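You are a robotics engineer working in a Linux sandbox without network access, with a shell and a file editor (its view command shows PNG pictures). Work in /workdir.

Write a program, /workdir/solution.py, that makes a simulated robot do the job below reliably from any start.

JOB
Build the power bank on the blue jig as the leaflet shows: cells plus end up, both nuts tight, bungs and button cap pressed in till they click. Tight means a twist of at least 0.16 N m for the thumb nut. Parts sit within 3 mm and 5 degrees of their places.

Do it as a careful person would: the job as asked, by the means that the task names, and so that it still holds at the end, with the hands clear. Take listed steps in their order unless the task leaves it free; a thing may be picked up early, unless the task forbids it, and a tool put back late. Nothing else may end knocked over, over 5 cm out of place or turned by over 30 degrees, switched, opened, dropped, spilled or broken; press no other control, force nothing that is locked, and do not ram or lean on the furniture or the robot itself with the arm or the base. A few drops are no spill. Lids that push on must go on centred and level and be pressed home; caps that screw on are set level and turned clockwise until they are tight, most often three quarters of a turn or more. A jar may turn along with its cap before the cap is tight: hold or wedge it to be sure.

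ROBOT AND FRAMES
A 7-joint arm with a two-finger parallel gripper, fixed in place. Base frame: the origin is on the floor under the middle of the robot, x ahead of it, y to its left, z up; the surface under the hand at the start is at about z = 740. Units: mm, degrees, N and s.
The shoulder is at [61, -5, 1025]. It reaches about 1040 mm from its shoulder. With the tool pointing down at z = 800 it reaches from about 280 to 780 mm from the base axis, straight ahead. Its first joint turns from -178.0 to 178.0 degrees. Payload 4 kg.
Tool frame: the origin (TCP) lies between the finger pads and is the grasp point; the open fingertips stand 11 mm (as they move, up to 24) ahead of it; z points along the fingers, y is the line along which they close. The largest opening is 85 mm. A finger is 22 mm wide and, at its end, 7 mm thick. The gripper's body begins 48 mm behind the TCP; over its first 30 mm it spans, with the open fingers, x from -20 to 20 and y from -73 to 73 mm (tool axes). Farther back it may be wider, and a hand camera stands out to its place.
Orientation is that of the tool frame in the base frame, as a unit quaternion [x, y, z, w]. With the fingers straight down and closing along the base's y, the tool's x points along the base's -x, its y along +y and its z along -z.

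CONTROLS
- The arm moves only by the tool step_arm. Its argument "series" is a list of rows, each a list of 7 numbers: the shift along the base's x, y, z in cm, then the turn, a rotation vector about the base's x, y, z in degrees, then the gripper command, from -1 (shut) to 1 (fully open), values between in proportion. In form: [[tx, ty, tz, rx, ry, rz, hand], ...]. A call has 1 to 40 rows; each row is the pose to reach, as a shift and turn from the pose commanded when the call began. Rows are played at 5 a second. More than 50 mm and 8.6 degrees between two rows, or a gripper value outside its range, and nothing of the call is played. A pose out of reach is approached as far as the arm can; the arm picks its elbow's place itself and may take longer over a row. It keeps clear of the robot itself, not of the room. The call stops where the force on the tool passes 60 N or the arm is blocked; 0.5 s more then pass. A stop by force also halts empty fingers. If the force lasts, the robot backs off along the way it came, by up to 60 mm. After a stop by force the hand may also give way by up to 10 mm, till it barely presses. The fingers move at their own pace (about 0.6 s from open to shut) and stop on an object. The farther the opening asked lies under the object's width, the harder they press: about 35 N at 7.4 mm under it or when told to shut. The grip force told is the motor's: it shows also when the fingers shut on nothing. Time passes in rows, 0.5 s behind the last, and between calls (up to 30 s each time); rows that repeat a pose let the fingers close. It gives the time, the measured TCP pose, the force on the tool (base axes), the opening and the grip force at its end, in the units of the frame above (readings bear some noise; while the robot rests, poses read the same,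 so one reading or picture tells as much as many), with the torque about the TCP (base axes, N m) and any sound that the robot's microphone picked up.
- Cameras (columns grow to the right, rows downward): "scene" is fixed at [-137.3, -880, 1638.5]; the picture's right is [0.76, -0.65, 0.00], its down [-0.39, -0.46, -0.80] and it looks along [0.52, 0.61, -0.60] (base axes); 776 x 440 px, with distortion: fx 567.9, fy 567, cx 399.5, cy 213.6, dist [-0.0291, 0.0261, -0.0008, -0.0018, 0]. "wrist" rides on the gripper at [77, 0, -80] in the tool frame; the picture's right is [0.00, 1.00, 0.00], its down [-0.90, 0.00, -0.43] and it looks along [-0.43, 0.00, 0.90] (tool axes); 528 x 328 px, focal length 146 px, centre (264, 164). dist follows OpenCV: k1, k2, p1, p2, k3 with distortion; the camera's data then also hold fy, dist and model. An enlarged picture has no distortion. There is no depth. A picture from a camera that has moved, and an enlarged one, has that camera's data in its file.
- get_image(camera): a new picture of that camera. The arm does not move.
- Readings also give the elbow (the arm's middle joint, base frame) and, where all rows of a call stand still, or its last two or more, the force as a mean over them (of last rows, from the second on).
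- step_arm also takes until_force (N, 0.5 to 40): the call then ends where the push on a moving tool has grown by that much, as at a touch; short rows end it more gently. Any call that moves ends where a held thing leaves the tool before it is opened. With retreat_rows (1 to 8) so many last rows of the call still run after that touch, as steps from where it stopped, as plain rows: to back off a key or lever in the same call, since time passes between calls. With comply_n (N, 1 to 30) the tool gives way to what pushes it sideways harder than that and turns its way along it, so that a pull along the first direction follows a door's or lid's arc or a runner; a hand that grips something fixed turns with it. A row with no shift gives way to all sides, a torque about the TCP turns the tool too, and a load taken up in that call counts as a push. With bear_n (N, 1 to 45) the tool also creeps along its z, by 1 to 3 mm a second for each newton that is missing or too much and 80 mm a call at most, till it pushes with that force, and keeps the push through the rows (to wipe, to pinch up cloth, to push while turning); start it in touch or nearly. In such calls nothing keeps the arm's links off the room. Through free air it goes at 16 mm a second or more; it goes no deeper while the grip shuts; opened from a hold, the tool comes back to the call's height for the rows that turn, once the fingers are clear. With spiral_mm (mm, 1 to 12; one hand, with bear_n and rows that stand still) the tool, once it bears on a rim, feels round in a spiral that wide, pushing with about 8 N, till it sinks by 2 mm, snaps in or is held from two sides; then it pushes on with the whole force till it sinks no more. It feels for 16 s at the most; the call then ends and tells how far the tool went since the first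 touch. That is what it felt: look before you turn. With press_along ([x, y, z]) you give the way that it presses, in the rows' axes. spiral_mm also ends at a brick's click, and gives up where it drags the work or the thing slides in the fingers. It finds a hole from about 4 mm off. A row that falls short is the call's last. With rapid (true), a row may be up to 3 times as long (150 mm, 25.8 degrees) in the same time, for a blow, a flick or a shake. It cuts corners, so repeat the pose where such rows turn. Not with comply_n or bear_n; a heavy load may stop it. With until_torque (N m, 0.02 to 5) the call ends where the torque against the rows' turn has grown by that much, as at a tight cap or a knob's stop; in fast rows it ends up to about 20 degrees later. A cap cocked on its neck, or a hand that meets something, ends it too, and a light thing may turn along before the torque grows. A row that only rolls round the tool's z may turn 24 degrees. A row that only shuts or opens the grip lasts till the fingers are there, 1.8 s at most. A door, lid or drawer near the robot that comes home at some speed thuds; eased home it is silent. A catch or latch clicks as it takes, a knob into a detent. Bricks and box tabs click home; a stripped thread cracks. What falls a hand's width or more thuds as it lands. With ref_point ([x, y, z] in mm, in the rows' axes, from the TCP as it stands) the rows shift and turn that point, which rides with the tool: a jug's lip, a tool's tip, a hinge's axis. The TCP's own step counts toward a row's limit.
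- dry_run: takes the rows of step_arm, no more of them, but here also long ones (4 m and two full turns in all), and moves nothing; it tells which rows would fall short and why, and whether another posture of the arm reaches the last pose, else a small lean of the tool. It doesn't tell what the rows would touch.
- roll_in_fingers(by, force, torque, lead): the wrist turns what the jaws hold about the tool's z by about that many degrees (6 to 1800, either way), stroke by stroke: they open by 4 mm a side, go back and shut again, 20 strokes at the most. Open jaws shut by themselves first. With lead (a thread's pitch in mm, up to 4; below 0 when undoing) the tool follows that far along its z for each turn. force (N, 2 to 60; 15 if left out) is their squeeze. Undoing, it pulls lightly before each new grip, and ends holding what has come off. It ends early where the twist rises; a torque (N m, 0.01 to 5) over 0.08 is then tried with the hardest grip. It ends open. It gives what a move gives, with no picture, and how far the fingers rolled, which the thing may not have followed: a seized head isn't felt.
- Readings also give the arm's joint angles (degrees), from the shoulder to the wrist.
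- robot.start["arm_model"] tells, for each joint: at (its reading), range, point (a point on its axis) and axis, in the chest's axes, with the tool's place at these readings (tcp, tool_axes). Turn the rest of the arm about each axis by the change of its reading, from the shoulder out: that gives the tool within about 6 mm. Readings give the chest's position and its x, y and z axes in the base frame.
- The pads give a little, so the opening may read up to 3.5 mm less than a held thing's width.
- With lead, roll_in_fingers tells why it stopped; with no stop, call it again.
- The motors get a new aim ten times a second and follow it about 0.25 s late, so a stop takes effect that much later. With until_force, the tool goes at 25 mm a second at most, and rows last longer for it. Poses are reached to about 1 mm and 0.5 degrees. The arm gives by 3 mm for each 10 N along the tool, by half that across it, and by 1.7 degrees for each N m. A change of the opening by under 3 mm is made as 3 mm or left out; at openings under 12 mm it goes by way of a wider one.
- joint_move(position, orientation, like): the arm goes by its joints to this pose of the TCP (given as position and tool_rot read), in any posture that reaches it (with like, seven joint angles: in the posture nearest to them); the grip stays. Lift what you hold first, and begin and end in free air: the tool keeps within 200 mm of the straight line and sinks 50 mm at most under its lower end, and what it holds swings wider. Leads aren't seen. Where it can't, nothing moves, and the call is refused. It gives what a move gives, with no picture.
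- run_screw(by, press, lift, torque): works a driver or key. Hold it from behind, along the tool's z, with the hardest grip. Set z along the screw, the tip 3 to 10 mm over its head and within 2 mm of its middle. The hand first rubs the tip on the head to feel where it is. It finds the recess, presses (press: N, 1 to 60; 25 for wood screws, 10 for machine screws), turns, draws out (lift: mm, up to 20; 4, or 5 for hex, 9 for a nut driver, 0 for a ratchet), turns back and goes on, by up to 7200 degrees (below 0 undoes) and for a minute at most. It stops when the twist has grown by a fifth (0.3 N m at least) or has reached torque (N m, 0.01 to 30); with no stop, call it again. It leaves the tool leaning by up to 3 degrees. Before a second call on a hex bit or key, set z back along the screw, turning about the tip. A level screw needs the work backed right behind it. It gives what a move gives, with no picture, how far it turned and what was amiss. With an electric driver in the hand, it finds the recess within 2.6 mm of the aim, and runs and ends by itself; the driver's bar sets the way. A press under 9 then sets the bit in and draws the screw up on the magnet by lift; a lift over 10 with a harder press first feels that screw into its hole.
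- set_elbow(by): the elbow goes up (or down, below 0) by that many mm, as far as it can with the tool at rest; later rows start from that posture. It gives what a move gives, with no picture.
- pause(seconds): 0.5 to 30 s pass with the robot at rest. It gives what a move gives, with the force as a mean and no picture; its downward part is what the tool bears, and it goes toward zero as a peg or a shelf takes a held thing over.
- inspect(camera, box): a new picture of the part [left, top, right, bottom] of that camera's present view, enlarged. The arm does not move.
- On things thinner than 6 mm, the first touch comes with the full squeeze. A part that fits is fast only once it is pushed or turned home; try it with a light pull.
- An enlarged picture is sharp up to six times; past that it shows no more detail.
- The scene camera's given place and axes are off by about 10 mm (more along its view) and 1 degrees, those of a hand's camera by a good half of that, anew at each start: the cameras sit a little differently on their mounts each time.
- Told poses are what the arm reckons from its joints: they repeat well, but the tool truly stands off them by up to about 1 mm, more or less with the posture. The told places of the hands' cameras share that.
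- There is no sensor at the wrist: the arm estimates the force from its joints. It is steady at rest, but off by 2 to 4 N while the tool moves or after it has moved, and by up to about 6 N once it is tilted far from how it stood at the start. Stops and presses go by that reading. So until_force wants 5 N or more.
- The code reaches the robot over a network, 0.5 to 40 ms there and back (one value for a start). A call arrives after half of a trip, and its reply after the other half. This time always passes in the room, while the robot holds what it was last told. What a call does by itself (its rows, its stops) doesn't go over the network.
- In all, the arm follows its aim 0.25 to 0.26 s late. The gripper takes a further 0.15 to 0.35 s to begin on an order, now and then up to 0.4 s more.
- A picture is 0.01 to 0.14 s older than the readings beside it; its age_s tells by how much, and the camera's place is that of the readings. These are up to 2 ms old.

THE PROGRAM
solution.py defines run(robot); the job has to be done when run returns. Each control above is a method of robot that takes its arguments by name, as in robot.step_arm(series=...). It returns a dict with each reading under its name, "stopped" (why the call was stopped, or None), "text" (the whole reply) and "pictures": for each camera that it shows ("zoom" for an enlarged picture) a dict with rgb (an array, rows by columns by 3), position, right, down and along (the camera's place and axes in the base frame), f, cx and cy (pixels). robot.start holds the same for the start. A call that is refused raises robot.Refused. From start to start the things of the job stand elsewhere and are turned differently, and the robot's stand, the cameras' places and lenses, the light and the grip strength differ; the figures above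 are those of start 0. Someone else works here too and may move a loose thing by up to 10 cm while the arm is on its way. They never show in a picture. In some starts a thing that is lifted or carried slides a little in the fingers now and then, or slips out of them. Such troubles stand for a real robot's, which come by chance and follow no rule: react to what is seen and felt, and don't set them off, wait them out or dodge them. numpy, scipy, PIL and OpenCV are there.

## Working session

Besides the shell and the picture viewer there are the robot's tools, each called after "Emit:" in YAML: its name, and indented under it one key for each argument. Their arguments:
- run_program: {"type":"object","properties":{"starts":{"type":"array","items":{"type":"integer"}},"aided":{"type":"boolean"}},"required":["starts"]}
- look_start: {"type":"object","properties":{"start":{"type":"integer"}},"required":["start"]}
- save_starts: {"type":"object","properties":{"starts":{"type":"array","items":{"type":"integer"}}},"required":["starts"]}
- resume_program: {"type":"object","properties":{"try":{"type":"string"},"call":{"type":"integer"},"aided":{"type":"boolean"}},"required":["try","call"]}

Start 0 reads:
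time_s: 0.0
position: [505.7, -163.1, 1011.6]
tool_rot: [0.0, 1.0, 0.0, 0.0]
wrist_force: [0.0, 0.0, 0.0]
wrist_torque: [0.0, 0.0, 0.0]
opening: 85.2
grip_force: 0.1
joint angles: [7.2, 27.8, 43.6, 83.1, -19.3, 76.8, -142.6]
elbow: [258.9, 18.0, 1395.0]
chest position: [-0.1, -0.1, 1024.6]
chest axes: [[1.0, -0.0002, 0.0], [0.0002, 1.0, 0.0], [0.0, 0.0, 1.0]]
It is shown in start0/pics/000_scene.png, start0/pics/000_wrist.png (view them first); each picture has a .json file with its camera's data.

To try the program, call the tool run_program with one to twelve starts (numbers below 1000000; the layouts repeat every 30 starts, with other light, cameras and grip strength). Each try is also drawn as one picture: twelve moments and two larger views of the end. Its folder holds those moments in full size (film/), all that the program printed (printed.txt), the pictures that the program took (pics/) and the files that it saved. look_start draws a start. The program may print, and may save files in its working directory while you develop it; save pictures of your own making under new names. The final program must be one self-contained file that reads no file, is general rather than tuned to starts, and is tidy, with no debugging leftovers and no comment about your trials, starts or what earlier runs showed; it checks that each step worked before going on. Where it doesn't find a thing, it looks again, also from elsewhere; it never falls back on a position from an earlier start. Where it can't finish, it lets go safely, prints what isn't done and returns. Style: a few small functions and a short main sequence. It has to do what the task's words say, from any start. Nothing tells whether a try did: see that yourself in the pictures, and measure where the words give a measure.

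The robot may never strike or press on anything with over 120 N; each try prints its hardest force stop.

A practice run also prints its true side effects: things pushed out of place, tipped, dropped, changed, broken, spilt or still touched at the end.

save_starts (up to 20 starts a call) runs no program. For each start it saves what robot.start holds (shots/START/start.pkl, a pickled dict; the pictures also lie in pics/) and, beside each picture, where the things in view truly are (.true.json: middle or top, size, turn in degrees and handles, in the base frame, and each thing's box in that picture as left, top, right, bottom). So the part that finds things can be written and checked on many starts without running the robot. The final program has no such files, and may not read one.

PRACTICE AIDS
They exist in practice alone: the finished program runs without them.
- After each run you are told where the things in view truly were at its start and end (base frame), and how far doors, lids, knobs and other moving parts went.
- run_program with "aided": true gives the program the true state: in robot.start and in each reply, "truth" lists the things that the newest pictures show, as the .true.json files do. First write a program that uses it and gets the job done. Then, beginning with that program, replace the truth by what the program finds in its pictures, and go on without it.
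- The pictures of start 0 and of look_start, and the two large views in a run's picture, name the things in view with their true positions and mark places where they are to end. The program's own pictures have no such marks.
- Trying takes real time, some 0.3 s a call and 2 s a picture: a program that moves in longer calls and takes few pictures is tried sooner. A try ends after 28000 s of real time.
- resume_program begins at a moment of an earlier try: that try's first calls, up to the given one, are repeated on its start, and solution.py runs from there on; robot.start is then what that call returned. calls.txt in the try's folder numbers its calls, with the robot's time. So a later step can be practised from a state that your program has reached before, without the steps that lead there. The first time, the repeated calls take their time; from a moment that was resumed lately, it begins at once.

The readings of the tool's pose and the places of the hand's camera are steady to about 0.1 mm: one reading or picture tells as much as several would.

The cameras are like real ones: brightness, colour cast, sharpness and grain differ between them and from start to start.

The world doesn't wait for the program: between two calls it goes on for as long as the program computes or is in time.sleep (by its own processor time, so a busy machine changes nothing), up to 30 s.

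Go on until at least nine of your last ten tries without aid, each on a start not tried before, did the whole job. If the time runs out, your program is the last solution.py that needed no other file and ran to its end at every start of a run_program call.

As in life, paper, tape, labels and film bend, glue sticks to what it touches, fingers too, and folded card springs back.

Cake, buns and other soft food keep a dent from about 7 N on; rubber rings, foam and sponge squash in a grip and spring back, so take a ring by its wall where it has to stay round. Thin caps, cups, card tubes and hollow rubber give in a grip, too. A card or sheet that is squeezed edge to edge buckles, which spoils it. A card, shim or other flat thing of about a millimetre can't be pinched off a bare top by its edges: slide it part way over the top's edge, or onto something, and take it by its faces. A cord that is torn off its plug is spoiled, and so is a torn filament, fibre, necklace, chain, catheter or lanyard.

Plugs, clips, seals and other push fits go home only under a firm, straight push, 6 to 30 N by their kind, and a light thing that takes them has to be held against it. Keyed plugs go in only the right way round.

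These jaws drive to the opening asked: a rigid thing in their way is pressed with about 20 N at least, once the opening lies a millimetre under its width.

```bash
cd /workdir; ls -laR . | head -50; cat start0/pics/*.json
```

```text
.:
total 16
drwxr-xr-x  4 agent agent 4096 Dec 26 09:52 .
drwxr-xr-x 22 root  root  4096 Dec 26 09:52 ..
drwxr-xr-x  2 agent agent 4096 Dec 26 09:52 pics
drwxr-xr-x  3 agent agent 4096 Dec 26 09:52 start0

./pics:
total 8
drwxr-xr-x 2 agent agent 4096 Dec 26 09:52 .
drwxr-xr-x 4 agent agent 4096 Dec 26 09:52 ..

./start0:
total 12
drwxr-xr-x 3 agent agent 4096 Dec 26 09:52 .
drwxr-xr-x 4 agent agent 4096 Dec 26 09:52 ..
drwxr-xr-x 2 agent agent 4096 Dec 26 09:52 pics

./start0/pics:
total 712
drwxr-xr-x 2 agent agent   4096 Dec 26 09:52 .
drwxr-xr-x 3 agent agent   4096 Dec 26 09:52 ..
-rw-r--r-- 1 agent agent    278 Jan  1  1970 000_scene.json
-rw-r--r-- 1 agent agent 472382 Jan  1  1970 000_scene.png
-rw-r--r-- 1 agent agent    195 Jan  1  1970 000_wrist.json
-rw-r--r-- 1 agent agent 236806 Jan  1  1970 000_wrist.png
{"position": [-137.3, -880.0, 1638.5], "right": [0.7595, -0.6505, 0.0], "down": [-0.3927, -0.4585, -0.7972], "along": [0.5186, 0.6055, -0.6037], "f": 567.9, "cx": 399.5, "cy": 213.6, "fy": 567.0, "dist": [-0.0291, 0.0261, -0.0008, -0.0018, 0], "model": "radial", "age_s": 0.025}{"position": [427.8, -162.2, 1091.2], "right": [0.0004, 1.0, -0.0011], "down": [0.9024, 0.0002, 0.4309], "along": [0.4309, -0.0011, -0.9024], "f": 145.6, "cx": 264.0, "cy": 164.0, "age_s": 0.049}
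```

View /workdir/start0/pics/000_scene.png

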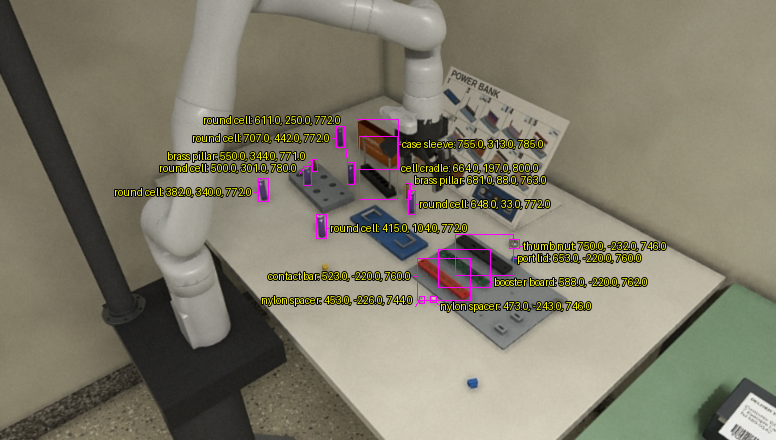

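View /workdir/start0/pics/000_wrist.png

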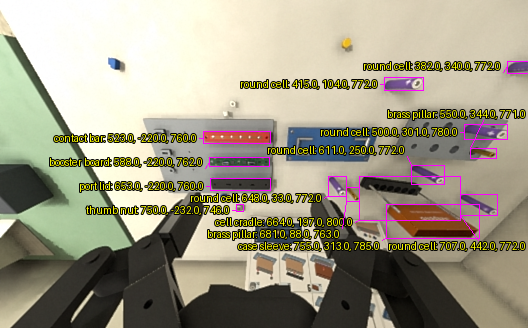

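Emit:
save_starts:
  starts: [0,1,2,3,4,5,6,7,8,9]

```text
shots/0: start.pkl, pics/000_scene.true.json, pics/000_wrist.true.json
shots/1: start.pkl, pics/000_scene.true.json, pics/000_wrist.true.json
shots/2: start.pkl, pics/000_scene.true.json, pics/000_wrist.true.json
shots/3: start.pkl, pics/000_scene.true.json, pics/000_wrist.true.json
shots/4: start.pkl, pics/000_scene.true.json, pics/000_wrist.true.json
shots/5: start.pkl, pics/000_scene.true.json, pics/000_wrist.true.json
shots/6: start.pkl, pics/000_scene.true.json, pics/000_wrist.true.json
shots/7: start.pkl, pics/000_scene.true.json, pics/000_wrist.true.json
shots/8: start.pkl, pics/000_scene.true.json, pics/000_wrist.true.json
shots/9: start.pkl, pics/000_scene.true.json, pics/000_wrist.true.json
```

```bash
cd /workdir; ls -R shots | head -30; cat shots/0/pics/*scene*.true.json; nproc; free -g; python3 -c "import cv2,scipy,numpy,sys;print(cv2.__version__,scipy.__version__,numpy.__version__,sys.version)"; pip list 2>/dev/null
```

```text
shots:
0
1
2
3
4
5
6
7
8
9

shots/0:
pics
start.pkl

shots/0/pics:
000_scene.json
000_scene.png
000_scene.true.json
000_wrist.json
000_wrist.png
000_wrist.true.json

shots/1:
pics
start.pkl

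shots/1/pics:
000_scene.json
{"time_s": 0.0, "things": [{"name": "cell cradle", "centre": [664.0, 197.0, 800.0], "size": [158.0, 32.0, 120.0], "yaw": 82.0, "tilt": 0, "foot_top_z": [740.0, 860.0], "box": [359, 136, 397, 199]}, {"name": "round cell", "centre": [382.0, 340.0, 772.0], "size": [18.0, 18.0, 65.0], "yaw": -86.0, "tilt": 0, "foot_top_z": [740.0, 805.0], "box": [258, 178, 268, 201]}, {"name": "round cell", "centre": [500.0, 301.0, 780.0], "size": [18.0, 18.0, 65.0], "yaw": -44.0, "tilt": 0, "foot_top_z": [748.0, 813.0], "box": [303, 166, 311, 185]}, {"name": "round cell", "centre": [415.0, 104.0, 772.0], "size": [18.0, 18.0, 65.0], "yaw": -63.0, "tilt": 0, "foot_top_z": [740.0, 805.0], "box": [316, 214, 326, 238]}, {"name": "round cell", "centre": [707.0, 442.0, 772.0], "size": [18.0, 18.0, 65.0], "yaw": 127.0, "tilt": 0, "foot_top_z": [740.0, 805.0], "box": [336, 126, 344, 147]}, {"name": "round cell", "centre": [611.0, 250.0, 772.0], "size": [18.0, 18.0, 65.0], "yaw": 109.0, "tilt": 0, "foot_top_z": [740.0, 805.0], "box": [347, 162, 354, 184]}, {"name": "round cell", "centre": [648.0, 33.0, 772.0], "size": [18.0, 18.0, 65.0], "yaw": 83.0, "tilt": 0, "foot_top_z": [740.0, 805.0], "box": [408, 190, 415, 214]}, {"name": "brass pillar", "centre": [681.0, 88.0, 763.0], "size": [12.0, 12.0, 46.0], "yaw": -151.0, "tilt": 0, "foot_top_z": [740.0, 786.0], "box": [405, 183, 410, 199]}, {"name": "nylon spacer", "centre": [453.0, -226.0, 744.0], "size": [12.0, 12.0, 9.0], "yaw": 102.0, "tilt": 0, "foot_top_z": [740.0, 749.0], "box": [419, 296, 424, 303]}, {"name": "brass pillar", "centre": [550.0, 344.0, 771.0], "size": [12.0, 12.0, 46.0], "yaw": 15.0, "tilt": 0, "foot_top_z": [748.0, 794.0], "box": [312, 159, 317, 171]}, {"name": "nylon spacer", "centre": [473.0, -243.0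, 746.0], "size": [12.0, 12.0, 9.0], "yaw": -87.0, "tilt": 90, "foot_top_z": [739.0, 753.0], "box": [430, 296, 436, 302]}, {"name": "contact bar", "centre": [523.0, -220.0, 760.0], "size": [150.0, 24.0, 9.0], "yaw": -90.0, "tilt": 0, "foot_top_z": [756.0, 765.0], "box": [417, 258, 470, 300]}, {"name": "booster board", "centre": [588.0, -220.0, 762.0], "size": [150.0, 24.0, 12.0], "yaw": -90.0, "tilt": 0, "foot_top_z": [756.0, 768.0], "box": [438, 249, 490, 287]}, {"name": "case sleeve", "centre": [755.0, 313.0, 785.0], "size": [158.0, 32.0, 91.0], "yaw": -90.0, "tilt": 0, "foot_top_z": [740.0, 831.0], "box": [357, 119, 398, 169]}, {"name": "port lid", "centre": [653.0, -220.0, 760.0], "size": [158.0, 32.0, 8.0], "yaw": -90.0, "tilt": 0, "foot_top_z": [756.0, 764.0], "box": [455, 234, 513, 275]}, {"name": "thumb nut", "centre": [750.0, -232.0, 746.0], "size": [23.0, 23.0, 12.0], "yaw": 7.0, "tilt": 0, "foot_top_z": [740.0, 752.0], "box": [509, 239, 519, 248]}]}2
               total        used        free      shared  buff/cache   available
Mem:               3           0           3           0           0           3
Swap:              0           0           0
4.12.0 1.16.1 2.3.5 3.13.15 (main, Aug  5 2026, 12:25:43) [GCC 15.3.0]
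```

```bash
cd /workdir; python3 -c "
import json,pickle
for s in range(10):
    d=pickle.load(open(f'shots/{s}/start.pkl','rb'))
    if s==0:
        print(d.keys()); print(d['text']); print(d['arm_model']); print({k:(v if k!='rgb' else v.shape) for k,v in d['pictures']['scene'].items()})
    print('---',s,d['position'],d['tool_rot'], d['pictures']['scene']['position'])
    seen={}
    for c in ['scene','wrist']:
        t=json.load(open(f'shots/{s}/pics/000_{c}.true.json'))
        for th in t['things']:
            seen[(th['name'],tuple(th['centre']))]=th
    for k in sorted(seen):
        th=seen[k]; print({a:b for a,b in th.items() if a not in ('box',)})
"

```

```text
dict_keys(['stopped', 'text', 'time_s', 'position', 'tool_rot', 'wrist_force', 'wrist_torque', 'opening', 'grip_force', 'joint angles', 'elbow', 'chest position', 'chest axes', 'pictures', 'arm_model'])
time_s: 0.0
position: [505.7, -163.1, 1011.6]
tool_rot: [0.0, 1.0, 0.0, 0.0]
wrist_force: [0.0, 0.0, 0.0]
wrist_torque: [0.0, 0.0, 0.0]
opening: 85.2
grip_force: 0.1
joint angles: [7.2, 27.8, 43.6, 83.1, -19.3, 76.8, -142.6]
elbow: [258.9, 18.0, 1395.0]
chest position: [-0.1, -0.1, 1024.6]
chest axes: [[1.0, -0.0002, 0.0], [0.0002, 1.0, 0.0], [0.0, 0.0, 1.0]]
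{'at': [7.19, 27.77, 43.57, 83.11, -19.25, 76.75, -142.55], 'range': [[-175.0, 175.0], [-126.0, 126.0], [-175.0, 175.0], [2.0, 145.0], [-175.0, 175.0], [-117.0, 117.0], [-175.0, 175.0]], 'point': [[60.0, 0.0, -128.4], [60.7, -5.3, 0.0], [158.7, 0.6, 186.1], [259.3, 18.0, 370.2], [423.6, -100.4, 320.4], [505.5, -163.0, 296.2], [505.6, -162.9, 128.7]], 'axis': [[0.0, 0.0, 1.0], [-0.1252, 0.9921, 0.0], [-0.4623, -0.0583, -0.8848], [0.5144, 0.7951, -0.3212], [-0.7725, 0.5923, 0.229], [0.6084, 0.7936, -0.0002], [0.0, 0.0003, 1.0]], 'slides': [False, False, False, False, False, False, False], 'tcp': [505.6, -163.0, -13.3], 'tool_axes': [[-1.0, 0.0005, 0.0], [0.0005, 1.0, -0.0003], [0.0, -0.0003, -1.0]]}
{'position': array([-137.3, -880. , 1638.5]), 'right': array([ 0.7595, -0.6505,  0.    ]), 'down': array([-0.3927, -0.4585, -0.7972]), 'along': array([ 0.5186,  0.6055, -0.6037]), 'f': 567.9, 'cx': 399.5, 'cy': 213.6, 'fy': 567.0, 'dist': array([-0.0291,  0.0261, -0.0008, -0.0018,  0.    ]), 'model': 'radial', 'age_s': 0.025, 'rgb': (440, 776, 3)}
--- 0 [505.7, -163.1, 1011.6] [0.0, 1.0, 0.0, 0.0] [-137.3 -880.  1638.5]
{'name': 'booster board', 'centre': [588.0, -220.0, 762.0], 'size': [150.0, 24.0, 12.0], 'yaw': -90.0, 'tilt': 0, 'foot_top_z': [756.0, 768.0]}
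{'name': 'brass pillar', 'centre': [550.0, 344.0, 771.0], 'size': [12.0, 12.0, 46.0], 'yaw': 15.0, 'tilt': 0, 'foot_top_z': [748.0, 794.0]}
{'name': 'brass pillar', 'centre': [681.0, 88.0, 763.0], 'size': [12.0, 12.0, 46.0], 'yaw': -151.0, 'tilt': 0, 'foot_top_z': [740.0, 786.0]}
{'name': 'case sleeve', 'centre': [755.0, 313.0, 785.0], 'size': [158.0, 32.0, 91.0], 'yaw': -90.0, 'tilt': 0, 'foot_top_z': [740.0, 831.0]}
{'name': 'cell cradle', 'centre': [664.0, 197.0, 800.0], 'size': [158.0, 32.0, 120.0], 'yaw': 82.0, 'tilt': 0, 'foot_top_z': [740.0, 860.0]}
{'name': 'contact bar', 'centre': [523.0, -220.0, 760.0], 'size': [150.0, 24.0, 9.0], 'yaw': -90.0, 'tilt': 0, 'foot_top_z': [756.0, 765.0]}
{'name': 'nylon spacer', 'centre': [453.0, -226.0, 744.0], 'size': [12.0, 12.0, 9.0], 'yaw': 102.0, 'tilt': 0, 'foot_top_z': [740.0, 749.0]}
{'name': 'nylon spacer', 'centre': [473.0, -243.0, 746.0], 'size': [12.0, 12.0, 9.0], 'yaw': -87.0, 'tilt': 90, 'foot_top_z': [739.0, 753.0]}
{'name': 'port lid', 'centre': [653.0, -220.0, 760.0], 'size': [158.0, 32.0, 8.0], 'yaw': -90.0, 'tilt': 0, 'foot_top_z': [756.0, 764.0]}
{'name': 'round cell', 'centre': [382.0, 340.0, 772.0], 'size': [18.0, 18.0, 65.0], 'yaw': -86.0, 'tilt': 0, 'foot_top_z': [740.0, 805.0]}
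{'name': 'round cell', 'centre': [415.0, 104.0, 772.0], 'size': [18.0, 18.0, 65.0], 'yaw': -63.0, 'tilt': 0, 'foot_top_z': [740.0, 805.0]}
{'name': 'round cell', 'centre': [500.0, 301.0, 780.0], 'size': [18.0, 18.0, 65.0], 'yaw': -44.0, 'tilt': 0, 'foot_top_z': [748.0, 813.0]}
{'name': 'round cell', 'centre': [611.0, 250.0, 772.0], 'size': [18.0, 18.0, 65.0], 'yaw': 109.0, 'tilt': 0, 'foot_top_z': [740.0, 805.0]}
{'name': 'round cell', 'centre': [648.0, 33.0, 772.0], 'size': [18.0, 18.0, 65.0], 'yaw': 83.0, 'tilt': 0, 'foot_top_z': [740.0, 805.0]}
{'name': 'round cell', 'centre': [707.0, 442.0, 772.0], 'size': [18.0, 18.0, 65.0], 'yaw': 127.0, 'tilt': 0, 'foot_top_z': [740.0, 805.0]}
{'name': 'thumb nut', 'centre': [750.0, -232.0, 746.0], 'size': [23.0, 23.0, 12.0], 'yaw': 7.0, 'tilt': 0, 'foot_top_z': [740.0, 752.0]}
--- 1 [385.3, 250.7, 1089.1] [0.0, 1.0, 0.0, 0.0] [ 131.8 -751.1 1481.8]
{'name': 'booster board', 'centre': [524.0, -152.0, 762.0], 'size': [150.0, 24.0, 12.0], 'yaw': -89.0, 'tilt': 0, 'foot_top_z': [756.0, 768.0]}
{'name': 'brass pillar', 'centre': [456.0, 73.0, 763.0], 'size': [12.0, 12.0, 46.0], 'yaw': 29.0, 'tilt': 0, 'foot_top_z': [740.0, 786.0]}
{'name': 'brass pillar', 'centre': [523.0, 437.0, 763.0], 'size': [12.0, 12.0, 46.0], 'yaw': -101.0, 'tilt': 0, 'foot_top_z': [740.0, 786.0]}
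{'name': 'case sleeve', 'centre': [750.0, 245.0, 785.0], 'size': [158.0, 32.0, 91.0], 'yaw': -104.0, 'tilt': 0, 'foot_top_z': [740.0, 831.0]}
{'name': 'cell cradle', 'centre': [595.0, 326.0, 800.0], 'size': [158.0, 32.0, 120.0], 'yaw': -69.0, 'tilt': 0, 'foot_top_z': [740.0, 860.0]}
{'name': 'contact bar', 'centre': [459.0, -154.0, 760.0], 'size': [150.0, 24.0, 9.0], 'yaw': -89.0, 'tilt': 0, 'foot_top_z': [756.0, 765.0]}
{'name': 'nylon spacer', 'centre': [375.0, -290.0, 744.0], 'size': [12.0, 12.0, 9.0], 'yaw': -144.0, 'tilt': 0, 'foot_top_z': [740.0, 749.0]}
{'name': 'nylon spacer', 'centre': [444.0, -437.0, 744.0], 'size': [12.0, 12.0, 9.0], 'yaw': 73.0, 'tilt': 0, 'foot_top_z': [740.0, 749.0]}
{'name': 'port lid', 'centre': [589.0, -151.0, 760.0], 'size': [158.0, 32.0, 8.0], 'yaw': -89.0, 'tilt': 0, 'foot_top_z': [756.0, 764.0]}
{'name': 'round cell', 'centre': [324.0, 345.0, 772.0], 'size': [18.0, 18.0, 65.0], 'yaw': 18.0, 'tilt': 0, 'foot_top_z': [740.0, 805.0]}
{'name': 'round cell', 'centre': [401.0, 237.0, 780.0], 'size': [18.0, 18.0, 65.0], 'yaw': -54.0, 'tilt': 0, 'foot_top_z': [748.0, 813.0]}
{'name': 'round cell', 'centre': [450.0, 224.0, 780.0], 'size': [18.0, 18.0, 65.0], 'yaw': 96.0, 'tilt': 0, 'foot_top_z': [748.0, 813.0]}
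{'name': 'round cell', 'centre': [541.0, 196.0, 772.0], 'size': [18.0, 18.0, 65.0], 'yaw': -17.0, 'tilt': 0, 'foot_top_z': [740.0, 805.0]}
{'name': 'round cell', 'centre': [633.0, 42.0, 772.0], 'size': [18.0, 18.0, 65.0], 'yaw': 130.0, 'tilt': 0, 'foot_top_z': [740.0, 805.0]}
{'name': 'round cell', 'centre': [741.0, 426.0, 772.0], 'size': [18.0, 18.0, 65.0], 'yaw': 172.0, 'tilt': 0, 'foot_top_z': [740.0, 805.0]}
{'name': 'thumb nut', 'centre': [429.0, -267.0, 754.0], 'size': [23.0, 23.0, 12.0], 'yaw': -120.0, 'tilt': 0, 'foot_top_z': [748.0, 760.0]}
--- 2 [470.0, 24.9, 1033.0] [0.001, 1.0, -0.001, -0.001] [ 113.7 -789.7 1072.1]
{'name': 'booster board', 'centre': [588.0, -120.0, 762.0], 'size': [150.0, 24.0, 12.0], 'yaw': -90.0, 'tilt': 0, 'foot_top_z': [756.0, 768.0]}
{'name': 'brass pillar', 'centre': [664.0, 51.0, 763.0], 'size': [12.0, 12.0, 46.0], 'yaw': 77.0, 'tilt': 0, 'foot_top_z': [740.0, 786.0]}
{'name': 'case sleeve', 'centre': [698.0, 391.0, 785.0], 'size': [158.0, 32.0, 91.0], 'yaw': -99.0, 'tilt': 0, 'foot_top_z': [740.0, 831.0]}
{'name': 'cell cradle', 'centre': [565.0, 562.0, 800.0], 'size': [158.0, 32.0, 120.0], 'yaw': -24.0, 'tilt': 0, 'foot_top_z': [740.0, 860.0]}
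{'name': 'contact bar', 'centre': [523.0, -120.0, 760.0], 'size': [150.0, 24.0, 9.0], 'yaw': -90.0, 'tilt': 0, 'foot_top_z': [756.0, 765.0]}
{'name': 'nylon spacer', 'centre': [472.0, -276.0, 746.0], 'size': [12.0, 12.0, 9.0], 'yaw': 96.0, 'tilt': 90, 'foot_top_z': [738.0, 753.0]}
{'name': 'nylon spacer', 'centre': [751.0, -352.0, 744.0], 'size': [12.0, 12.0, 9.0], 'yaw': -160.0, 'tilt': 0, 'foot_top_z': [740.0, 749.0]}
{'name': 'port lid', 'centre': [653.0, -120.0, 760.0], 'size': [158.0, 32.0, 8.0], 'yaw': -90.0, 'tilt': 0, 'foot_top_z': [756.0, 764.0]}
{'name': 'round cell', 'centre': [328.0, 186.0, 772.0], 'size': [18.0, 18.0, 65.0], 'yaw': 6.0, 'tilt': 0, 'foot_top_z': [740.0, 805.0]}
{'name': 'round cell', 'centre': [410.0, 442.0, 772.0], 'size': [18.0, 18.0, 65.0], 'yaw': 140.0, 'tilt': 0, 'foot_top_z': [740.0, 805.0]}
{'name': 'round cell', 'centre': [511.0, 380.0, 780.0], 'size': [18.0, 18.0, 65.0], 'yaw': -40.0, 'tilt': 0, 'foot_top_z': [748.0, 813.0]}
{'name': 'round cell', 'centre': [561.0, 380.0, 780.0], 'size': [18.0, 18.0, 65.0], 'yaw': 110.0, 'tilt': 0, 'foot_top_z': [748.0, 813.0]}
{'name': 'round cell', 'centre': [561.0, 430.0, 780.0], 'size': [18.0, 18.0, 65.0], 'yaw': 60.0, 'tilt': 0, 'foot_top_z': [748.0, 813.0]}
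{'name': 'round cell', 'centre': [742.0, 184.0, 772.0], 'size': [18.0, 18.0, 65.0], 'yaw': -113.0, 'tilt': 0, 'foot_top_z': [740.0, 805.0]}
{'name': 'thumb nut', 'centre': [440.0, -18.0, 746.0], 'size': [23.0, 23.0, 12.0], 'yaw': 83.0, 'tilt': 0, 'foot_top_z': [740.0, 752.0]}
{'name': 'thumb nut', 'centre': [702.0, -307.0, 751.0], 'size': [23.0, 23.0, 12.0], 'yaw': 158.0, 'tilt': 33, 'foot_top_z': [738.0, 764.0]}
--- 3 [459.2, -6.1, 1053.8] [0.002, 1.0, 0.001, 0.0] [ 150.8 -586.9 1513.7]
{'name': 'booster board', 'centre': [588.0, -120.0, 762.0], 'size': [150.0, 24.0, 12.0], 'yaw': -90.0, 'tilt': 0, 'foot_top_z': [756.0, 768.0]}
{'name': 'brass pillar', 'centre': [421.0, 44.0, 763.0], 'size': [12.0, 12.0, 46.0], 'yaw': 81.0, 'tilt': 0, 'foot_top_z': [740.0, 786.0]}
{'name': 'brass pillar', 'centre': [437.0, 158.0, 763.0], 'size': [12.0, 12.0, 46.0], 'yaw': 63.0, 'tilt': 0, 'foot_top_z': [740.0, 786.0]}
{'name': 'case sleeve', 'centre': [700.0, 479.0, 785.0], 'size': [158.0, 32.0, 91.0], 'yaw': 8.0, 'tilt': 0, 'foot_top_z': [740.0, 831.0]}
{'name': 'cell cradle', 'centre': [667.0, 333.0, 800.0], 'size': [158.0, 32.0, 120.0], 'yaw': -91.0, 'tilt': 0, 'foot_top_z': [740.0, 860.0]}
{'name': 'contact bar', 'centre': [523.0, -120.0, 760.0], 'size': [150.0, 24.0, 9.0], 'yaw': -90.0, 'tilt': 0, 'foot_top_z': [756.0, 765.0]}
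{'name': 'nylon spacer', 'centre': [420.0, -304.0, 744.0], 'size': [12.0, 12.0, 9.0], 'yaw': -118.0, 'tilt': 0, 'foot_top_z': [740.0, 749.0]}
{'name': 'nylon spacer', 'centre': [434.0, -343.0, 744.0], 'size': [12.0, 12.0, 9.0], 'yaw': -89.0, 'tilt': 0, 'foot_top_z': [740.0, 749.0]}
{'name': 'port lid', 'centre': [653.0, -120.0, 760.0], 'size': [158.0, 32.0, 8.0], 'yaw': -90.0, 'tilt': 0, 'foot_top_z': [756.0, 764.0]}
{'name': 'round cell', 'centre': [316.0, 323.0, 772.0], 'size': [18.0, 18.0, 65.0], 'yaw': 70.0, 'tilt': 0, 'foot_top_z': [740.0, 805.0]}
{'name': 'round cell', 'centre': [412.0, 244.0, 772.0], 'size': [18.0, 18.0, 65.0], 'yaw': -54.0, 'tilt': 0, 'foot_top_z': [740.0, 805.0]}
{'name': 'round cell', 'centre': [427.0, 397.0, 772.0], 'size': [18.0, 18.0, 65.0], 'yaw': -92.0, 'tilt': 0, 'foot_top_z': [740.0, 805.0]}
{'name': 'round cell', 'centre': [469.0, 432.0, 772.0], 'size': [18.0, 18.0, 65.0], 'yaw': -148.0, 'tilt': 0, 'foot_top_z': [740.0, 805.0]}
{'name': 'round cell', 'centre': [569.0, 360.0, 780.0], 'size': [18.0, 18.0, 65.0], 'yaw': 116.0, 'tilt': 0, 'foot_top_z': [748.0, 813.0]}
{'name': 'round cell', 'centre': [638.0, 182.0, 772.0], 'size': [18.0, 18.0, 65.0], 'yaw': -113.0, 'tilt': 0, 'foot_top_z': [740.0, 805.0]}
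{'name': 'thumb nut', 'centre': [616.0, -362.0, 746.0], 'size': [23.0, 23.0, 12.0], 'yaw': -1.0, 'tilt': 0, 'foot_top_z': [740.0, 752.0]}
--- 4 [424.5, -107.1, 1087.3] [0.0, 1.0, 0.0, 0.0] [ 131.9 -691.3 1409.4]
{'name': 'booster board', 'centre': [588.0, -170.0, 762.0], 'size': [150.0, 24.0, 12.0], 'yaw': -90.0, 'tilt': 0, 'foot_top_z': [756.0, 768.0]}
{'name': 'brass pillar', 'centre': [451.0, 84.0, 763.0], 'size': [12.0, 12.0, 46.0], 'yaw': -166.0, 'tilt': 0, 'foot_top_z': [740.0, 786.0]}
{'name': 'brass pillar', 'centre': [635.0, 16.0, 763.0], 'size': [12.0, 12.0, 46.0], 'yaw': -38.0, 'tilt': 0, 'foot_top_z': [740.0, 786.0]}
{'name': 'case sleeve', 'centre': [678.0, 300.0, 785.0], 'size': [158.0, 32.0, 91.0], 'yaw': 85.0, 'tilt': 0, 'foot_top_z': [740.0, 831.0]}
{'name': 'cell cradle', 'centre': [428.0, 481.0, 800.0], 'size': [158.0, 32.0, 120.0], 'yaw': 93.0, 'tilt': 0, 'foot_top_z': [740.0, 860.0]}
{'name': 'contact bar', 'centre': [523.0, -169.0, 760.0], 'size': [150.0, 24.0, 9.0], 'yaw': -90.0, 'tilt': 0, 'foot_top_z': [756.0, 765.0]}
{'name': 'nylon spacer', 'centre': [400.0, -288.0, 744.0], 'size': [12.0, 12.0, 9.0], 'yaw': -28.0, 'tilt': 0, 'foot_top_z': [740.0, 749.0]}
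{'name': 'nylon spacer', 'centre': [495.0, -274.0, 752.0], 'size': [12.0, 12.0, 9.0], 'yaw': -114.0, 'tilt': 0, 'foot_top_z': [748.0, 757.0]}
{'name': 'port lid', 'centre': [653.0, -170.0, 760.0], 'size': [158.0, 32.0, 8.0], 'yaw': -90.0, 'tilt': 0, 'foot_top_z': [756.0, 764.0]}
{'name': 'round cell', 'centre': [390.0, 48.0, 772.0], 'size': [18.0, 18.0, 65.0], 'yaw': -147.0, 'tilt': 0, 'foot_top_z': [740.0, 805.0]}
{'name': 'round cell', 'centre': [416.0, 328.0, 772.0], 'size': [18.0, 18.0, 65.0], 'yaw': -154.0, 'tilt': 0, 'foot_top_z': [740.0, 805.0]}
{'name': 'round cell', 'centre': [450.0, 279.0, 772.0], 'size': [18.0, 18.0, 65.0], 'yaw': 113.0, 'tilt': 0, 'foot_top_z': [740.0, 805.0]}
{'name': 'round cell', 'centre': [566.0, 448.0, 772.0], 'size': [18.0, 18.0, 65.0], 'yaw': 54.0, 'tilt': 0, 'foot_top_z': [740.0, 805.0]}
{'name': 'round cell', 'centre': [610.0, 268.0, 772.0], 'size': [18.0, 18.0, 65.0], 'yaw': 37.0, 'tilt': 0, 'foot_top_z': [740.0, 805.0]}
{'name': 'round cell', 'centre': [656.0, 67.0, 772.0], 'size': [18.0, 18.0, 65.0], 'yaw': -82.0, 'tilt': 0, 'foot_top_z': [740.0, 805.0]}
{'name': 'thumb nut', 'centre': [752.0, -177.0, 746.0], 'size': [23.0, 23.0, 12.0], 'yaw': -122.0, 'tilt': 0, 'foot_top_z': [740.0, 752.0]}
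--- 5 [490.3, 137.4, 982.6] [0.0, 1.0, 0.0, 0.0] [ 144.9 -799.4 1882.5]
{'name': 'booster board', 'centre': [593.0, -207.0, 762.0], 'size': [150.0, 24.0, 12.0], 'yaw': -89.0, 'tilt': 0, 'foot_top_z': [756.0, 768.0]}
{'name': 'brass pillar', 'centre': [408.0, 384.0, 763.0], 'size': [12.0, 12.0, 46.0], 'yaw': -166.0, 'tilt': 0, 'foot_top_z': [740.0, 786.0]}
{'name': 'brass pillar', 'centre': [566.0, 367.0, 763.0], 'size': [12.0, 12.0, 46.0], 'yaw': -171.0, 'tilt': 0, 'foot_top_z': [740.0, 786.0]}
{'name': 'case sleeve', 'centre': [828.0, 360.0, 785.0], 'size': [158.0, 32.0, 91.0], 'yaw': -131.0, 'tilt': 0, 'foot_top_z': [740.0, 831.0]}
{'name': 'cell cradle', 'centre': [664.0, 210.0, 800.0], 'size': [158.0, 32.0, 120.0], 'yaw': -28.0, 'tilt': 0, 'foot_top_z': [740.0, 860.0]}
{'name': 'contact bar', 'centre': [528.0, -208.0, 760.0], 'size': [150.0, 24.0, 9.0], 'yaw': -89.0, 'tilt': 0, 'foot_top_z': [756.0, 765.0]}
{'name': 'nylon spacer', 'centre': [625.0, -358.0, 752.0], 'size': [12.0, 12.0, 9.0], 'yaw': -33.0, 'tilt': 0, 'foot_top_z': [748.0, 757.0]}
{'name': 'port lid', 'centre': [658.0, -206.0, 760.0], 'size': [158.0, 32.0, 8.0], 'yaw': -89.0, 'tilt': 0, 'foot_top_z': [756.0, 764.0]}
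{'name': 'round cell', 'centre': [422.0, 219.0, 780.0], 'size': [18.0, 18.0, 65.0], 'yaw': 1.0, 'tilt': 0, 'foot_top_z': [748.0, 813.0]}
{'name': 'round cell', 'centre': [430.0, 269.0, 780.0], 'size': [18.0, 18.0, 65.0], 'yaw': -49.0, 'tilt': 0, 'foot_top_z': [748.0, 813.0]}
{'name': 'round cell', 'centre': [479.0, 261.0, 780.0], 'size': [18.0, 18.0, 65.0], 'yaw': 101.0, 'tilt': 0, 'foot_top_z': [748.0, 813.0]}
{'name': 'round cell', 'centre': [556.0, 402.0, 772.0], 'size': [18.0, 18.0, 65.0], 'yaw': 49.0, 'tilt': 0, 'foot_top_z': [740.0, 805.0]}
{'name': 'round cell', 'centre': [678.0, 422.0, 772.0], 'size': [18.0, 18.0, 65.0], 'yaw': 144.0, 'tilt': 0, 'foot_top_z': [740.0, 805.0]}
{'name': 'round cell', 'centre': [715.0, -12.0, 772.0], 'size': [18.0, 18.0, 65.0], 'yaw': -114.0, 'tilt': 0, 'foot_top_z': [740.0, 805.0]}
{'name': 'thumb nut', 'centre': [636.0, -63.0, 746.0], 'size': [23.0, 23.0, 12.0], 'yaw': 52.0, 'tilt': 0, 'foot_top_z': [740.0, 752.0]}
{'name': 'thumb nut', 'centre': [699.0, -318.0, 754.0], 'size': [23.0, 23.0, 12.0], 'yaw': -56.0, 'tilt': 0, 'foot_top_z': [748.0, 760.0]}
--- 6 [458.7, -29.5, 1025.0] [0.0, 1.0, 0.0, 0.0] [ 199.4  611.5 1648.5]
{'name': 'booster board', 'centre': [622.0, -150.0, 762.0], 'size': [150.0, 24.0, 12.0], 'yaw': -94.0, 'tilt': 0, 'foot_top_z': [756.0, 768.0]}
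{'name': 'brass pillar', 'centre': [422.0, 166.0, 763.0], 'size': [12.0, 12.0, 46.0], 'yaw': -92.0, 'tilt': 0, 'foot_top_z': [740.0, 786.0]}
{'name': 'brass pillar', 'centre': [805.0, 463.0, 763.0], 'size': [12.0, 12.0, 46.0], 'yaw': -44.0, 'tilt': 0, 'foot_top_z': [740.0, 786.0]}
{'name': 'case sleeve', 'centre': [640.0, 376.0, 785.0], 'size': [158.0, 32.0, 91.0], 'yaw': -109.0, 'tilt': 0, 'foot_top_z': [740.0, 831.0]}
{'name': 'cell cradle', 'centre': [684.0, 199.0, 800.0], 'size': [158.0, 32.0, 120.0], 'yaw': -174.0, 'tilt': 0, 'foot_top_z': [740.0, 860.0]}
{'name': 'contact bar', 'centre': [557.0, -146.0, 760.0], 'size': [150.0, 24.0, 9.0], 'yaw': -94.0, 'tilt': 0, 'foot_top_z': [756.0, 765.0]}
{'name': 'nylon spacer', 'centre': [482.0, -147.0, 744.0], 'size': [12.0, 12.0, 9.0], 'yaw': 51.0, 'tilt': 0, 'foot_top_z': [740.0, 749.0]}
{'name': 'port lid', 'centre': [687.0, -154.0, 760.0], 'size': [158.0, 32.0, 8.0], 'yaw': -94.0, 'tilt': 0, 'foot_top_z': [756.0, 764.0]}
{'name': 'round cell', 'centre': [353.0, 252.0, 772.0], 'size': [18.0, 18.0, 65.0], 'yaw': 41.0, 'tilt': 0, 'foot_top_z': [740.0, 805.0]}
{'name': 'round cell', 'centre': [378.0, 441.0, 772.0], 'size': [18.0, 18.0, 65.0], 'yaw': 87.0, 'tilt': 0, 'foot_top_z': [740.0, 805.0]}
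{'name': 'round cell', 'centre': [421.0, 330.0, 772.0], 'size': [18.0, 18.0, 65.0], 'yaw': -102.0, 'tilt': 0, 'foot_top_z': [740.0, 805.0]}
{'name': 'round cell', 'centre': [465.0, 322.0, 772.0], 'size': [18.0, 18.0, 65.0], 'yaw': 89.0, 'tilt': 0, 'foot_top_z': [740.0, 805.0]}
{'name': 'round cell', 'centre': [682.0, 109.0, 772.0], 'size': [18.0, 18.0, 65.0], 'yaw': 180.0, 'tilt': 0, 'foot_top_z': [740.0, 805.0]}
{'name': 'round cell', 'centre': [699.0, 530.0, 772.0], 'size': [18.0, 18.0, 65.0], 'yaw': -56.0, 'tilt': 0, 'foot_top_z': [740.0, 805.0]}
{'name': 'thumb nut', 'centre': [412.0, -89.0, 746.0], 'size': [23.0, 23.0, 12.0], 'yaw': -111.0, 'tilt': 0, 'foot_top_z': [740.0, 752.0]}
{'name': 'thumb nut', 'centre': [624.0, 19.0, 746.0], 'size': [23.0, 23.0, 12.0], 'yaw': -20.0, 'tilt': 0, 'foot_top_z': [740.0, 752.0]}
--- 7 [473.3, -293.8, 1002.6] [0.001, 1.0, 0.0, -0.001] [ -17.9 -470.8 1549.8]
{'name': 'booster board', 'centre': [495.0, -135.0, 762.0], 'size': [150.0, 24.0, 12.0], 'yaw': -76.0, 'tilt': 0, 'foot_top_z': [756.0, 768.0]}
{'name': 'brass pillar', 'centre': [376.0, 327.0, 763.0], 'size': [12.0, 12.0, 46.0], 'yaw': -129.0, 'tilt': 0, 'foot_top_z': [740.0, 786.0]}
{'name': 'brass pillar', 'centre': [667.0, 21.0, 763.0], 'size': [12.0, 12.0, 46.0], 'yaw': -160.0, 'tilt': 0, 'foot_top_z': [740.0, 786.0]}
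{'name': 'case sleeve', 'centre': [723.0, 412.0, 785.0], 'size': [158.0, 32.0, 91.0], 'yaw': -106.0, 'tilt': 0, 'foot_top_z': [740.0, 831.0]}
{'name': 'cell cradle', 'centre': [682.0, 270.0, 800.0], 'size': [158.0, 32.0, 120.0], 'yaw': 12.0, 'tilt': 0, 'foot_top_z': [740.0, 860.0]}
{'name': 'contact bar', 'centre': [432.0, -150.0, 760.0], 'size': [150.0, 24.0, 9.0], 'yaw': -76.0, 'tilt': 0, 'foot_top_z': [756.0, 765.0]}
{'name': 'nylon spacer', 'centre': [364.0, -83.0, 746.0], 'size': [12.0, 12.0, 9.0], 'yaw': 105.0, 'tilt': 90, 'foot_top_z': [738.0, 753.0]}
{'name': 'nylon spacer', 'centre': [697.0, -9.0, 744.0], 'size': [12.0, 12.0, 9.0], 'yaw': -104.0, 'tilt': 0, 'foot_top_z': [740.0, 749.0]}
{'name': 'port lid', 'centre': [558.0, -119.0, 760.0], 'size': [158.0, 32.0, 8.0], 'yaw': -76.0, 'tilt': 0, 'foot_top_z': [756.0, 764.0]}
{'name': 'round cell', 'centre': [350.0, 265.0, 772.0], 'size': [18.0, 18.0, 65.0], 'yaw': 52.0, 'tilt': 0, 'foot_top_z': [740.0, 805.0]}
{'name': 'round cell', 'centre': [469.0, 218.0, 772.0], 'size': [18.0, 18.0, 65.0], 'yaw': -136.0, 'tilt': 0, 'foot_top_z': [740.0, 805.0]}
{'name': 'round cell', 'centre': [622.0, 438.0, 772.0], 'size': [18.0, 18.0, 65.0], 'yaw': -109.0, 'tilt': 0, 'foot_top_z': [740.0, 805.0]}
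{'name': 'round cell', 'centre': [631.0, 351.0, 772.0], 'size': [18.0, 18.0, 65.0], 'yaw': -10.0, 'tilt': 0, 'foot_top_z': [740.0, 805.0]}
{'name': 'round cell', 'centre': [715.0, 83.0, 772.0], 'size': [18.0, 18.0, 65.0], 'yaw': -161.0, 'tilt': 0, 'foot_top_z': [740.0, 805.0]}
{'name': 'thumb nut', 'centre': [690.0, -187.0, 746.0], 'size': [23.0, 23.0, 12.0], 'yaw': -100.0, 'tilt': 0, 'foot_top_z': [740.0, 752.0]}
{'name': 'thumb nut', 'centre': [847.0, -264.0, 746.0], 'size': [23.0, 23.0, 12.0], 'yaw': -17.0, 'tilt': 0, 'foot_top_z': [740.0, 752.0]}
--- 8 [327.8, 322.5, 1007.1] [0.0, 1.0, 0.001, 0.0] [  67.6 -431.4 1496.4]
{'name': 'booster board', 'centre': [588.0, -20.0, 762.0], 'size': [150.0, 24.0, 12.0], 'yaw': -90.0, 'tilt': 0, 'foot_top_z': [756.0, 768.0]}
{'name': 'brass pillar', 'centre': [385.0, 177.0, 763.0], 'size': [12.0, 12.0, 46.0], 'yaw': 163.0, 'tilt': 0, 'foot_top_z': [740.0, 786.0]}
{'name': 'brass pillar', 'centre': [439.0, 476.0, 763.0], 'size': [12.0, 12.0, 46.0], 'yaw': 38.0, 'tilt': 0, 'foot_top_z': [740.0, 786.0]}
{'name': 'case sleeve', 'centre': [802.0, 568.0, 785.0], 'size': [158.0, 32.0, 91.0], 'yaw': 39.0, 'tilt': 0, 'foot_top_z': [740.0, 831.0]}
{'name': 'cell cradle', 'centre': [666.0, 458.0, 800.0], 'size': [158.0, 32.0, 120.0], 'yaw': -73.0, 'tilt': 0, 'foot_top_z': [740.0, 860.0]}
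{'name': 'contact bar', 'centre': [523.0, -20.0, 760.0], 'size': [150.0, 24.0, 9.0], 'yaw': -90.0, 'tilt': 0, 'foot_top_z': [756.0, 765.0]}
{'name': 'nylon spacer', 'centre': [345.0, 1.0, 744.0], 'size': [12.0, 12.0, 9.0], 'yaw': -173.0, 'tilt': 0, 'foot_top_z': [740.0, 749.0]}
{'name': 'nylon spacer', 'centre': [392.0, -201.0, 744.0], 'size': [12.0, 12.0, 9.0], 'yaw': -18.0, 'tilt': 0, 'foot_top_z': [740.0, 749.0]}
{'name': 'port lid', 'centre': [653.0, -20.0, 760.0], 'size': [158.0, 32.0, 8.0], 'yaw': -90.0, 'tilt': 0, 'foot_top_z': [756.0, 764.0]}
{'name': 'round cell', 'centre': [316.0, 422.0, 772.0], 'size': [18.0, 18.0, 65.0], 'yaw': -49.0, 'tilt': 0, 'foot_top_z': [740.0, 805.0]}
{'name': 'round cell', 'centre': [383.0, 439.0, 772.0], 'size': [18.0, 18.0, 65.0], 'yaw': 170.0, 'tilt': 0, 'foot_top_z': [740.0, 805.0]}
{'name': 'round cell', 'centre': [430.0, 597.0, 772.0], 'size': [18.0, 18.0, 65.0], 'yaw': 63.0, 'tilt': 0, 'foot_top_z': [740.0, 805.0]}
{'name': 'round cell', 'centre': [511.0, 430.0, 780.0], 'size': [18.0, 18.0, 65.0], 'yaw': 10.0, 'tilt': 0, 'foot_top_z': [748.0, 813.0]}
{'name': 'round cell', 'centre': [596.0, 479.0, 772.0], 'size': [18.0, 18.0, 65.0], 'yaw': -21.0, 'tilt': 0, 'foot_top_z': [740.0, 805.0]}
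{'name': 'round cell', 'centre': [682.0, 304.0, 772.0], 'size': [18.0, 18.0, 65.0], 'yaw': -5.0, 'tilt': 0, 'foot_top_z': [740.0, 805.0]}
{'name': 'thumb nut', 'centre': [625.0, 255.0, 746.0], 'size': [23.0, 23.0, 12.0], 'yaw': -158.0, 'tilt': 0, 'foot_top_z': [740.0, 752.0]}
--- 9 [445.8, -310.2, 1048.6] [0.0, 1.0, 0.0, 0.0] [ 225.4  561.7 1674.5]
{'name': 'booster board', 'centre': [588.0, -120.0, 762.0], 'size': [150.0, 24.0, 12.0], 'yaw': -90.0, 'tilt': 0, 'foot_top_z': [756.0, 768.0]}
{'name': 'brass pillar', 'centre': [434.0, 104.0, 763.0], 'size': [12.0, 12.0, 46.0], 'yaw': 37.0, 'tilt': 0, 'foot_top_z': [740.0, 786.0]}
{'name': 'brass pillar', 'centre': [441.0, 193.0, 763.0], 'size': [12.0, 12.0, 46.0], 'yaw': 73.0, 'tilt': 0, 'foot_top_z': [740.0, 786.0]}
{'name': 'case sleeve', 'centre': [813.0, 409.0, 785.0], 'size': [158.0, 32.0, 91.0], 'yaw': -160.0, 'tilt': 0, 'foot_top_z': [740.0, 831.0]}
{'name': 'cell cradle', 'centre': [703.0, 99.0, 800.0], 'size': [158.0, 32.0, 120.0], 'yaw': 106.0, 'tilt': 0, 'foot_top_z': [740.0, 860.0]}
{'name': 'contact bar', 'centre': [523.0, -120.0, 760.0], 'size': [150.0, 24.0, 9.0], 'yaw': -90.0, 'tilt': 0, 'foot_top_z': [756.0, 765.0]}
{'name': 'nylon spacer', 'centre': [335.0, -92.0, 744.0], 'size': [12.0, 12.0, 9.0], 'yaw': 77.0, 'tilt': 0, 'foot_top_z': [740.0, 749.0]}
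{'name': 'nylon spacer', 'centre': [434.0, -253.0, 744.0], 'size': [12.0, 12.0, 9.0], 'yaw': -29.0, 'tilt': 0, 'foot_top_z': [740.0, 749.0]}
{'name': 'port lid', 'centre': [653.0, -120.0, 760.0], 'size': [158.0, 32.0, 8.0], 'yaw': -90.0, 'tilt': 0, 'foot_top_z': [756.0, 764.0]}
{'name': 'round cell', 'centre': [335.0, 371.0, 772.0], 'size': [18.0, 18.0, 65.0], 'yaw': -143.0, 'tilt': 0, 'foot_top_z': [740.0, 805.0]}
{'name': 'round cell', 'centre': [452.0, 343.0, 772.0], 'size': [18.0, 18.0, 65.0], 'yaw': 3.0, 'tilt': 0, 'foot_top_z': [740.0, 805.0]}
{'name': 'round cell', 'centre': [458.0, 486.0, 772.0], 'size': [18.0, 18.0, 65.0], 'yaw': 124.0, 'tilt': 0, 'foot_top_z': [740.0, 805.0]}
{'name': 'round cell', 'centre': [572.0, 389.0, 780.0], 'size': [18.0, 18.0, 65.0], 'yaw': 115.0, 'tilt': 0, 'foot_top_z': [748.0, 813.0]}
{'name': 'round cell', 'centre': [638.0, 508.0, 772.0], 'size': [18.0, 18.0, 65.0], 'yaw': 166.0, 'tilt': 0, 'foot_top_z': [740.0, 805.0]}
{'name': 'round cell', 'centre': [734.0, 249.0, 772.0], 'size': [18.0, 18.0, 65.0], 'yaw': 26.0, 'tilt': 0, 'foot_top_z': [740.0, 805.0]}
{'name': 'thumb nut', 'centre': [785.0, -255.0, 746.0], 'size': [23.0, 23.0, 12.0], 'yaw': -144.0, 'tilt': 0, 'foot_top_z': [740.0, 752.0]}
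```

```bash
cd /workdir; cat > solution.py <<'E'
import numpy as np
def run(robot):
    robot.inspect(camera="scene", box=[430,55,580,235])
    robot.inspect(camera="scene", box=[440,60,510,150])
    robot.inspect(camera="scene", box=[500,80,575,160])
    robot.inspect(camera="scene", box=[340,190,440,270])
    robot.inspect(camera="scene", box=[400,220,570,350])
    robot.inspect(camera="scene", box=[250,110,430,240])
    robot.inspect(camera="wrist", box=[130,100,290,220])
    robot.inspect(camera="wrist", box=[280,100,400,200])
    robot.inspect(camera="wrist", box=[230,230,380,328])
E
```

```text
(no output)
```

Emit:
run_program:
  starts: [0]
  aided: true

```text
start 0: the program ran to its end; ended at 0 s after 9 calls; force stops 0; side effects: none; picture: runs/002_start0/film.png
truly, at the start (base frame, mm): cell cradle middle [664.0, 197.0, 800.0], turned 82.0 degrees; round cell middle [382.0, 340.0, 772.0], turned -86.0 degrees; round cell middle [500.0, 301.0, 780.0], turned -44.0 degrees; round cell middle [415.0, 104.0, 772.0], turned -63.0 degrees; round cell middle [707.0, 442.0, 772.0], turned 127.0 degrees; round cell middle [611.0, 250.0, 772.0], turned 109.0 degrees; round cell middle [648.0, 33.0, 772.0], turned 83.0 degrees; brass pillar middle [681.0, 88.0, 763.0], turned -151.0 degrees; nylon spacer middle [453.0, -226.0, 744.0], turned 102.0 degrees; brass pillar middle [550.0, 344.0, 771.0], turned 15.0 degrees; nylon spacer middle [473.0, -243.0, 746.0], turned -87.0 degrees; contact bar middle [523.0, -220.0, 760.0], turned -90.0 degrees; booster board middle [588.0, -220.0, 762.0], turned -90.0 degrees; case sleeve middle [755.0, 313.0, 785.0], turned -90.0 degrees; port lid middle [653.0, -220.0, 760.0], turned -90.0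 degrees; thumb nut middle [750.0, -232.0, 746.0], turned 7.0 degrees
truly, at the end (base frame, mm): cell cradle middle [664.0, 197.0, 800.0], turned 82.0 degrees; round cell middle [382.0, 340.0, 772.0], turned -86.0 degrees; round cell middle [500.0, 301.0, 780.0], turned -44.0 degrees; round cell middle [415.0, 104.0, 772.0], turned -63.0 degrees; round cell middle [707.0, 442.0, 772.0], turned 127.0 degrees; round cell middle [611.0, 250.0, 772.0], turned 109.0 degrees; round cell middle [648.0, 33.0, 772.0], turned 83.0 degrees; brass pillar middle [681.0, 88.0, 763.0], turned -151.0 degrees; nylon spacer middle [453.0, -226.0, 744.0], turned 102.0 degrees; brass pillar middle [550.0, 344.0, 771.0], turned 15.0 degrees; nylon spacer middle [473.0, -243.0, 746.0], turned -87.0 degrees; contact bar middle [523.0, -220.0, 760.0], turned -90.0 degrees; booster board middle [588.0, -220.0, 762.0], turned -90.0 degrees; case sleeve middle [755.0, 313.0, 785.0], turned -90.0 degrees; port lid middle [653.0, -220.0, 760.0], turned -90.0 degrees; thumb nut middle [750.0, -232.0, 746.0], turned 7.0 degrees
```

```bash
cd /workdir; ls -R runs/002_start0; cat runs/002_start0/calls.txt; python3 -c "
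from PIL import Image;import glob
for f in sorted(glob.glob('runs/002_start0/pics/*.png')): print(f,Image.open(f).size)"; cat runs/002_start0/pics/001*.json
```

```text
runs/002_start0:
calls.txt
film
film.png
pics
printed.txt
solution.py

runs/002_start0/film:
00_0s.png
01_0s.png
02_0s.png
03_0s.png
04_0s.png
05_0s.png
06_0s.png
07_0s.png
08_0s.png
09_0s.png
10_0s.png
11_0s.png

runs/002_start0/pics:
000_scene.json
000_scene.png
000_wrist.json
000_wrist.png
001_zoom.json
001_zoom.png
002_zoom.json
002_zoom.png
003_zoom.json
003_zoom.png
004_zoom.json
004_zoom.png
005_zoom.json
005_zoom.png
006_zoom.json
006_zoom.png
007_zoom.json
007_zoom.png
008_zoom.json
008_zoom.png
009_zoom.json
009_zoom.png
1 0.0 s inspect
2 0.1 s inspect
3 0.1 s inspect
4 0.2 s inspect
5 0.2 s inspect
6 0.2 s inspect
7 0.3 s inspect
8 0.3 s inspect
9 0.3 s inspect
runs/002_start0/pics/000_scene.png (776, 440)
runs/002_start0/pics/000_wrist.png (528, 328)
runs/002_start0/pics/001_zoom.png (776, 443)
runs/002_start0/pics/002_zoom.png (776, 443)
runs/002_start0/pics/003_zoom.png (776, 443)
runs/002_start0/pics/004_zoom.png (776, 443)
runs/002_start0/pics/005_zoom.png (776, 443)
runs/002_start0/pics/006_zoom.png (776, 443)
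runs/002_start0/pics/007_zoom.png (528, 328)
runs/002_start0/pics/008_zoom.png (528, 328)
runs/002_start0/pics/009_zoom.png (528, 328)
{"position": [-137.3, -880.0, 1638.5], "right": [0.7595, -0.6505, 0.0], "down": [-0.3927, -0.4585, -0.7972], "along": [0.5186, 0.6055, -0.6037], "f": 1387.3, "cx": 128.8, "cy": 389.7, "age_s": 0.032}
```

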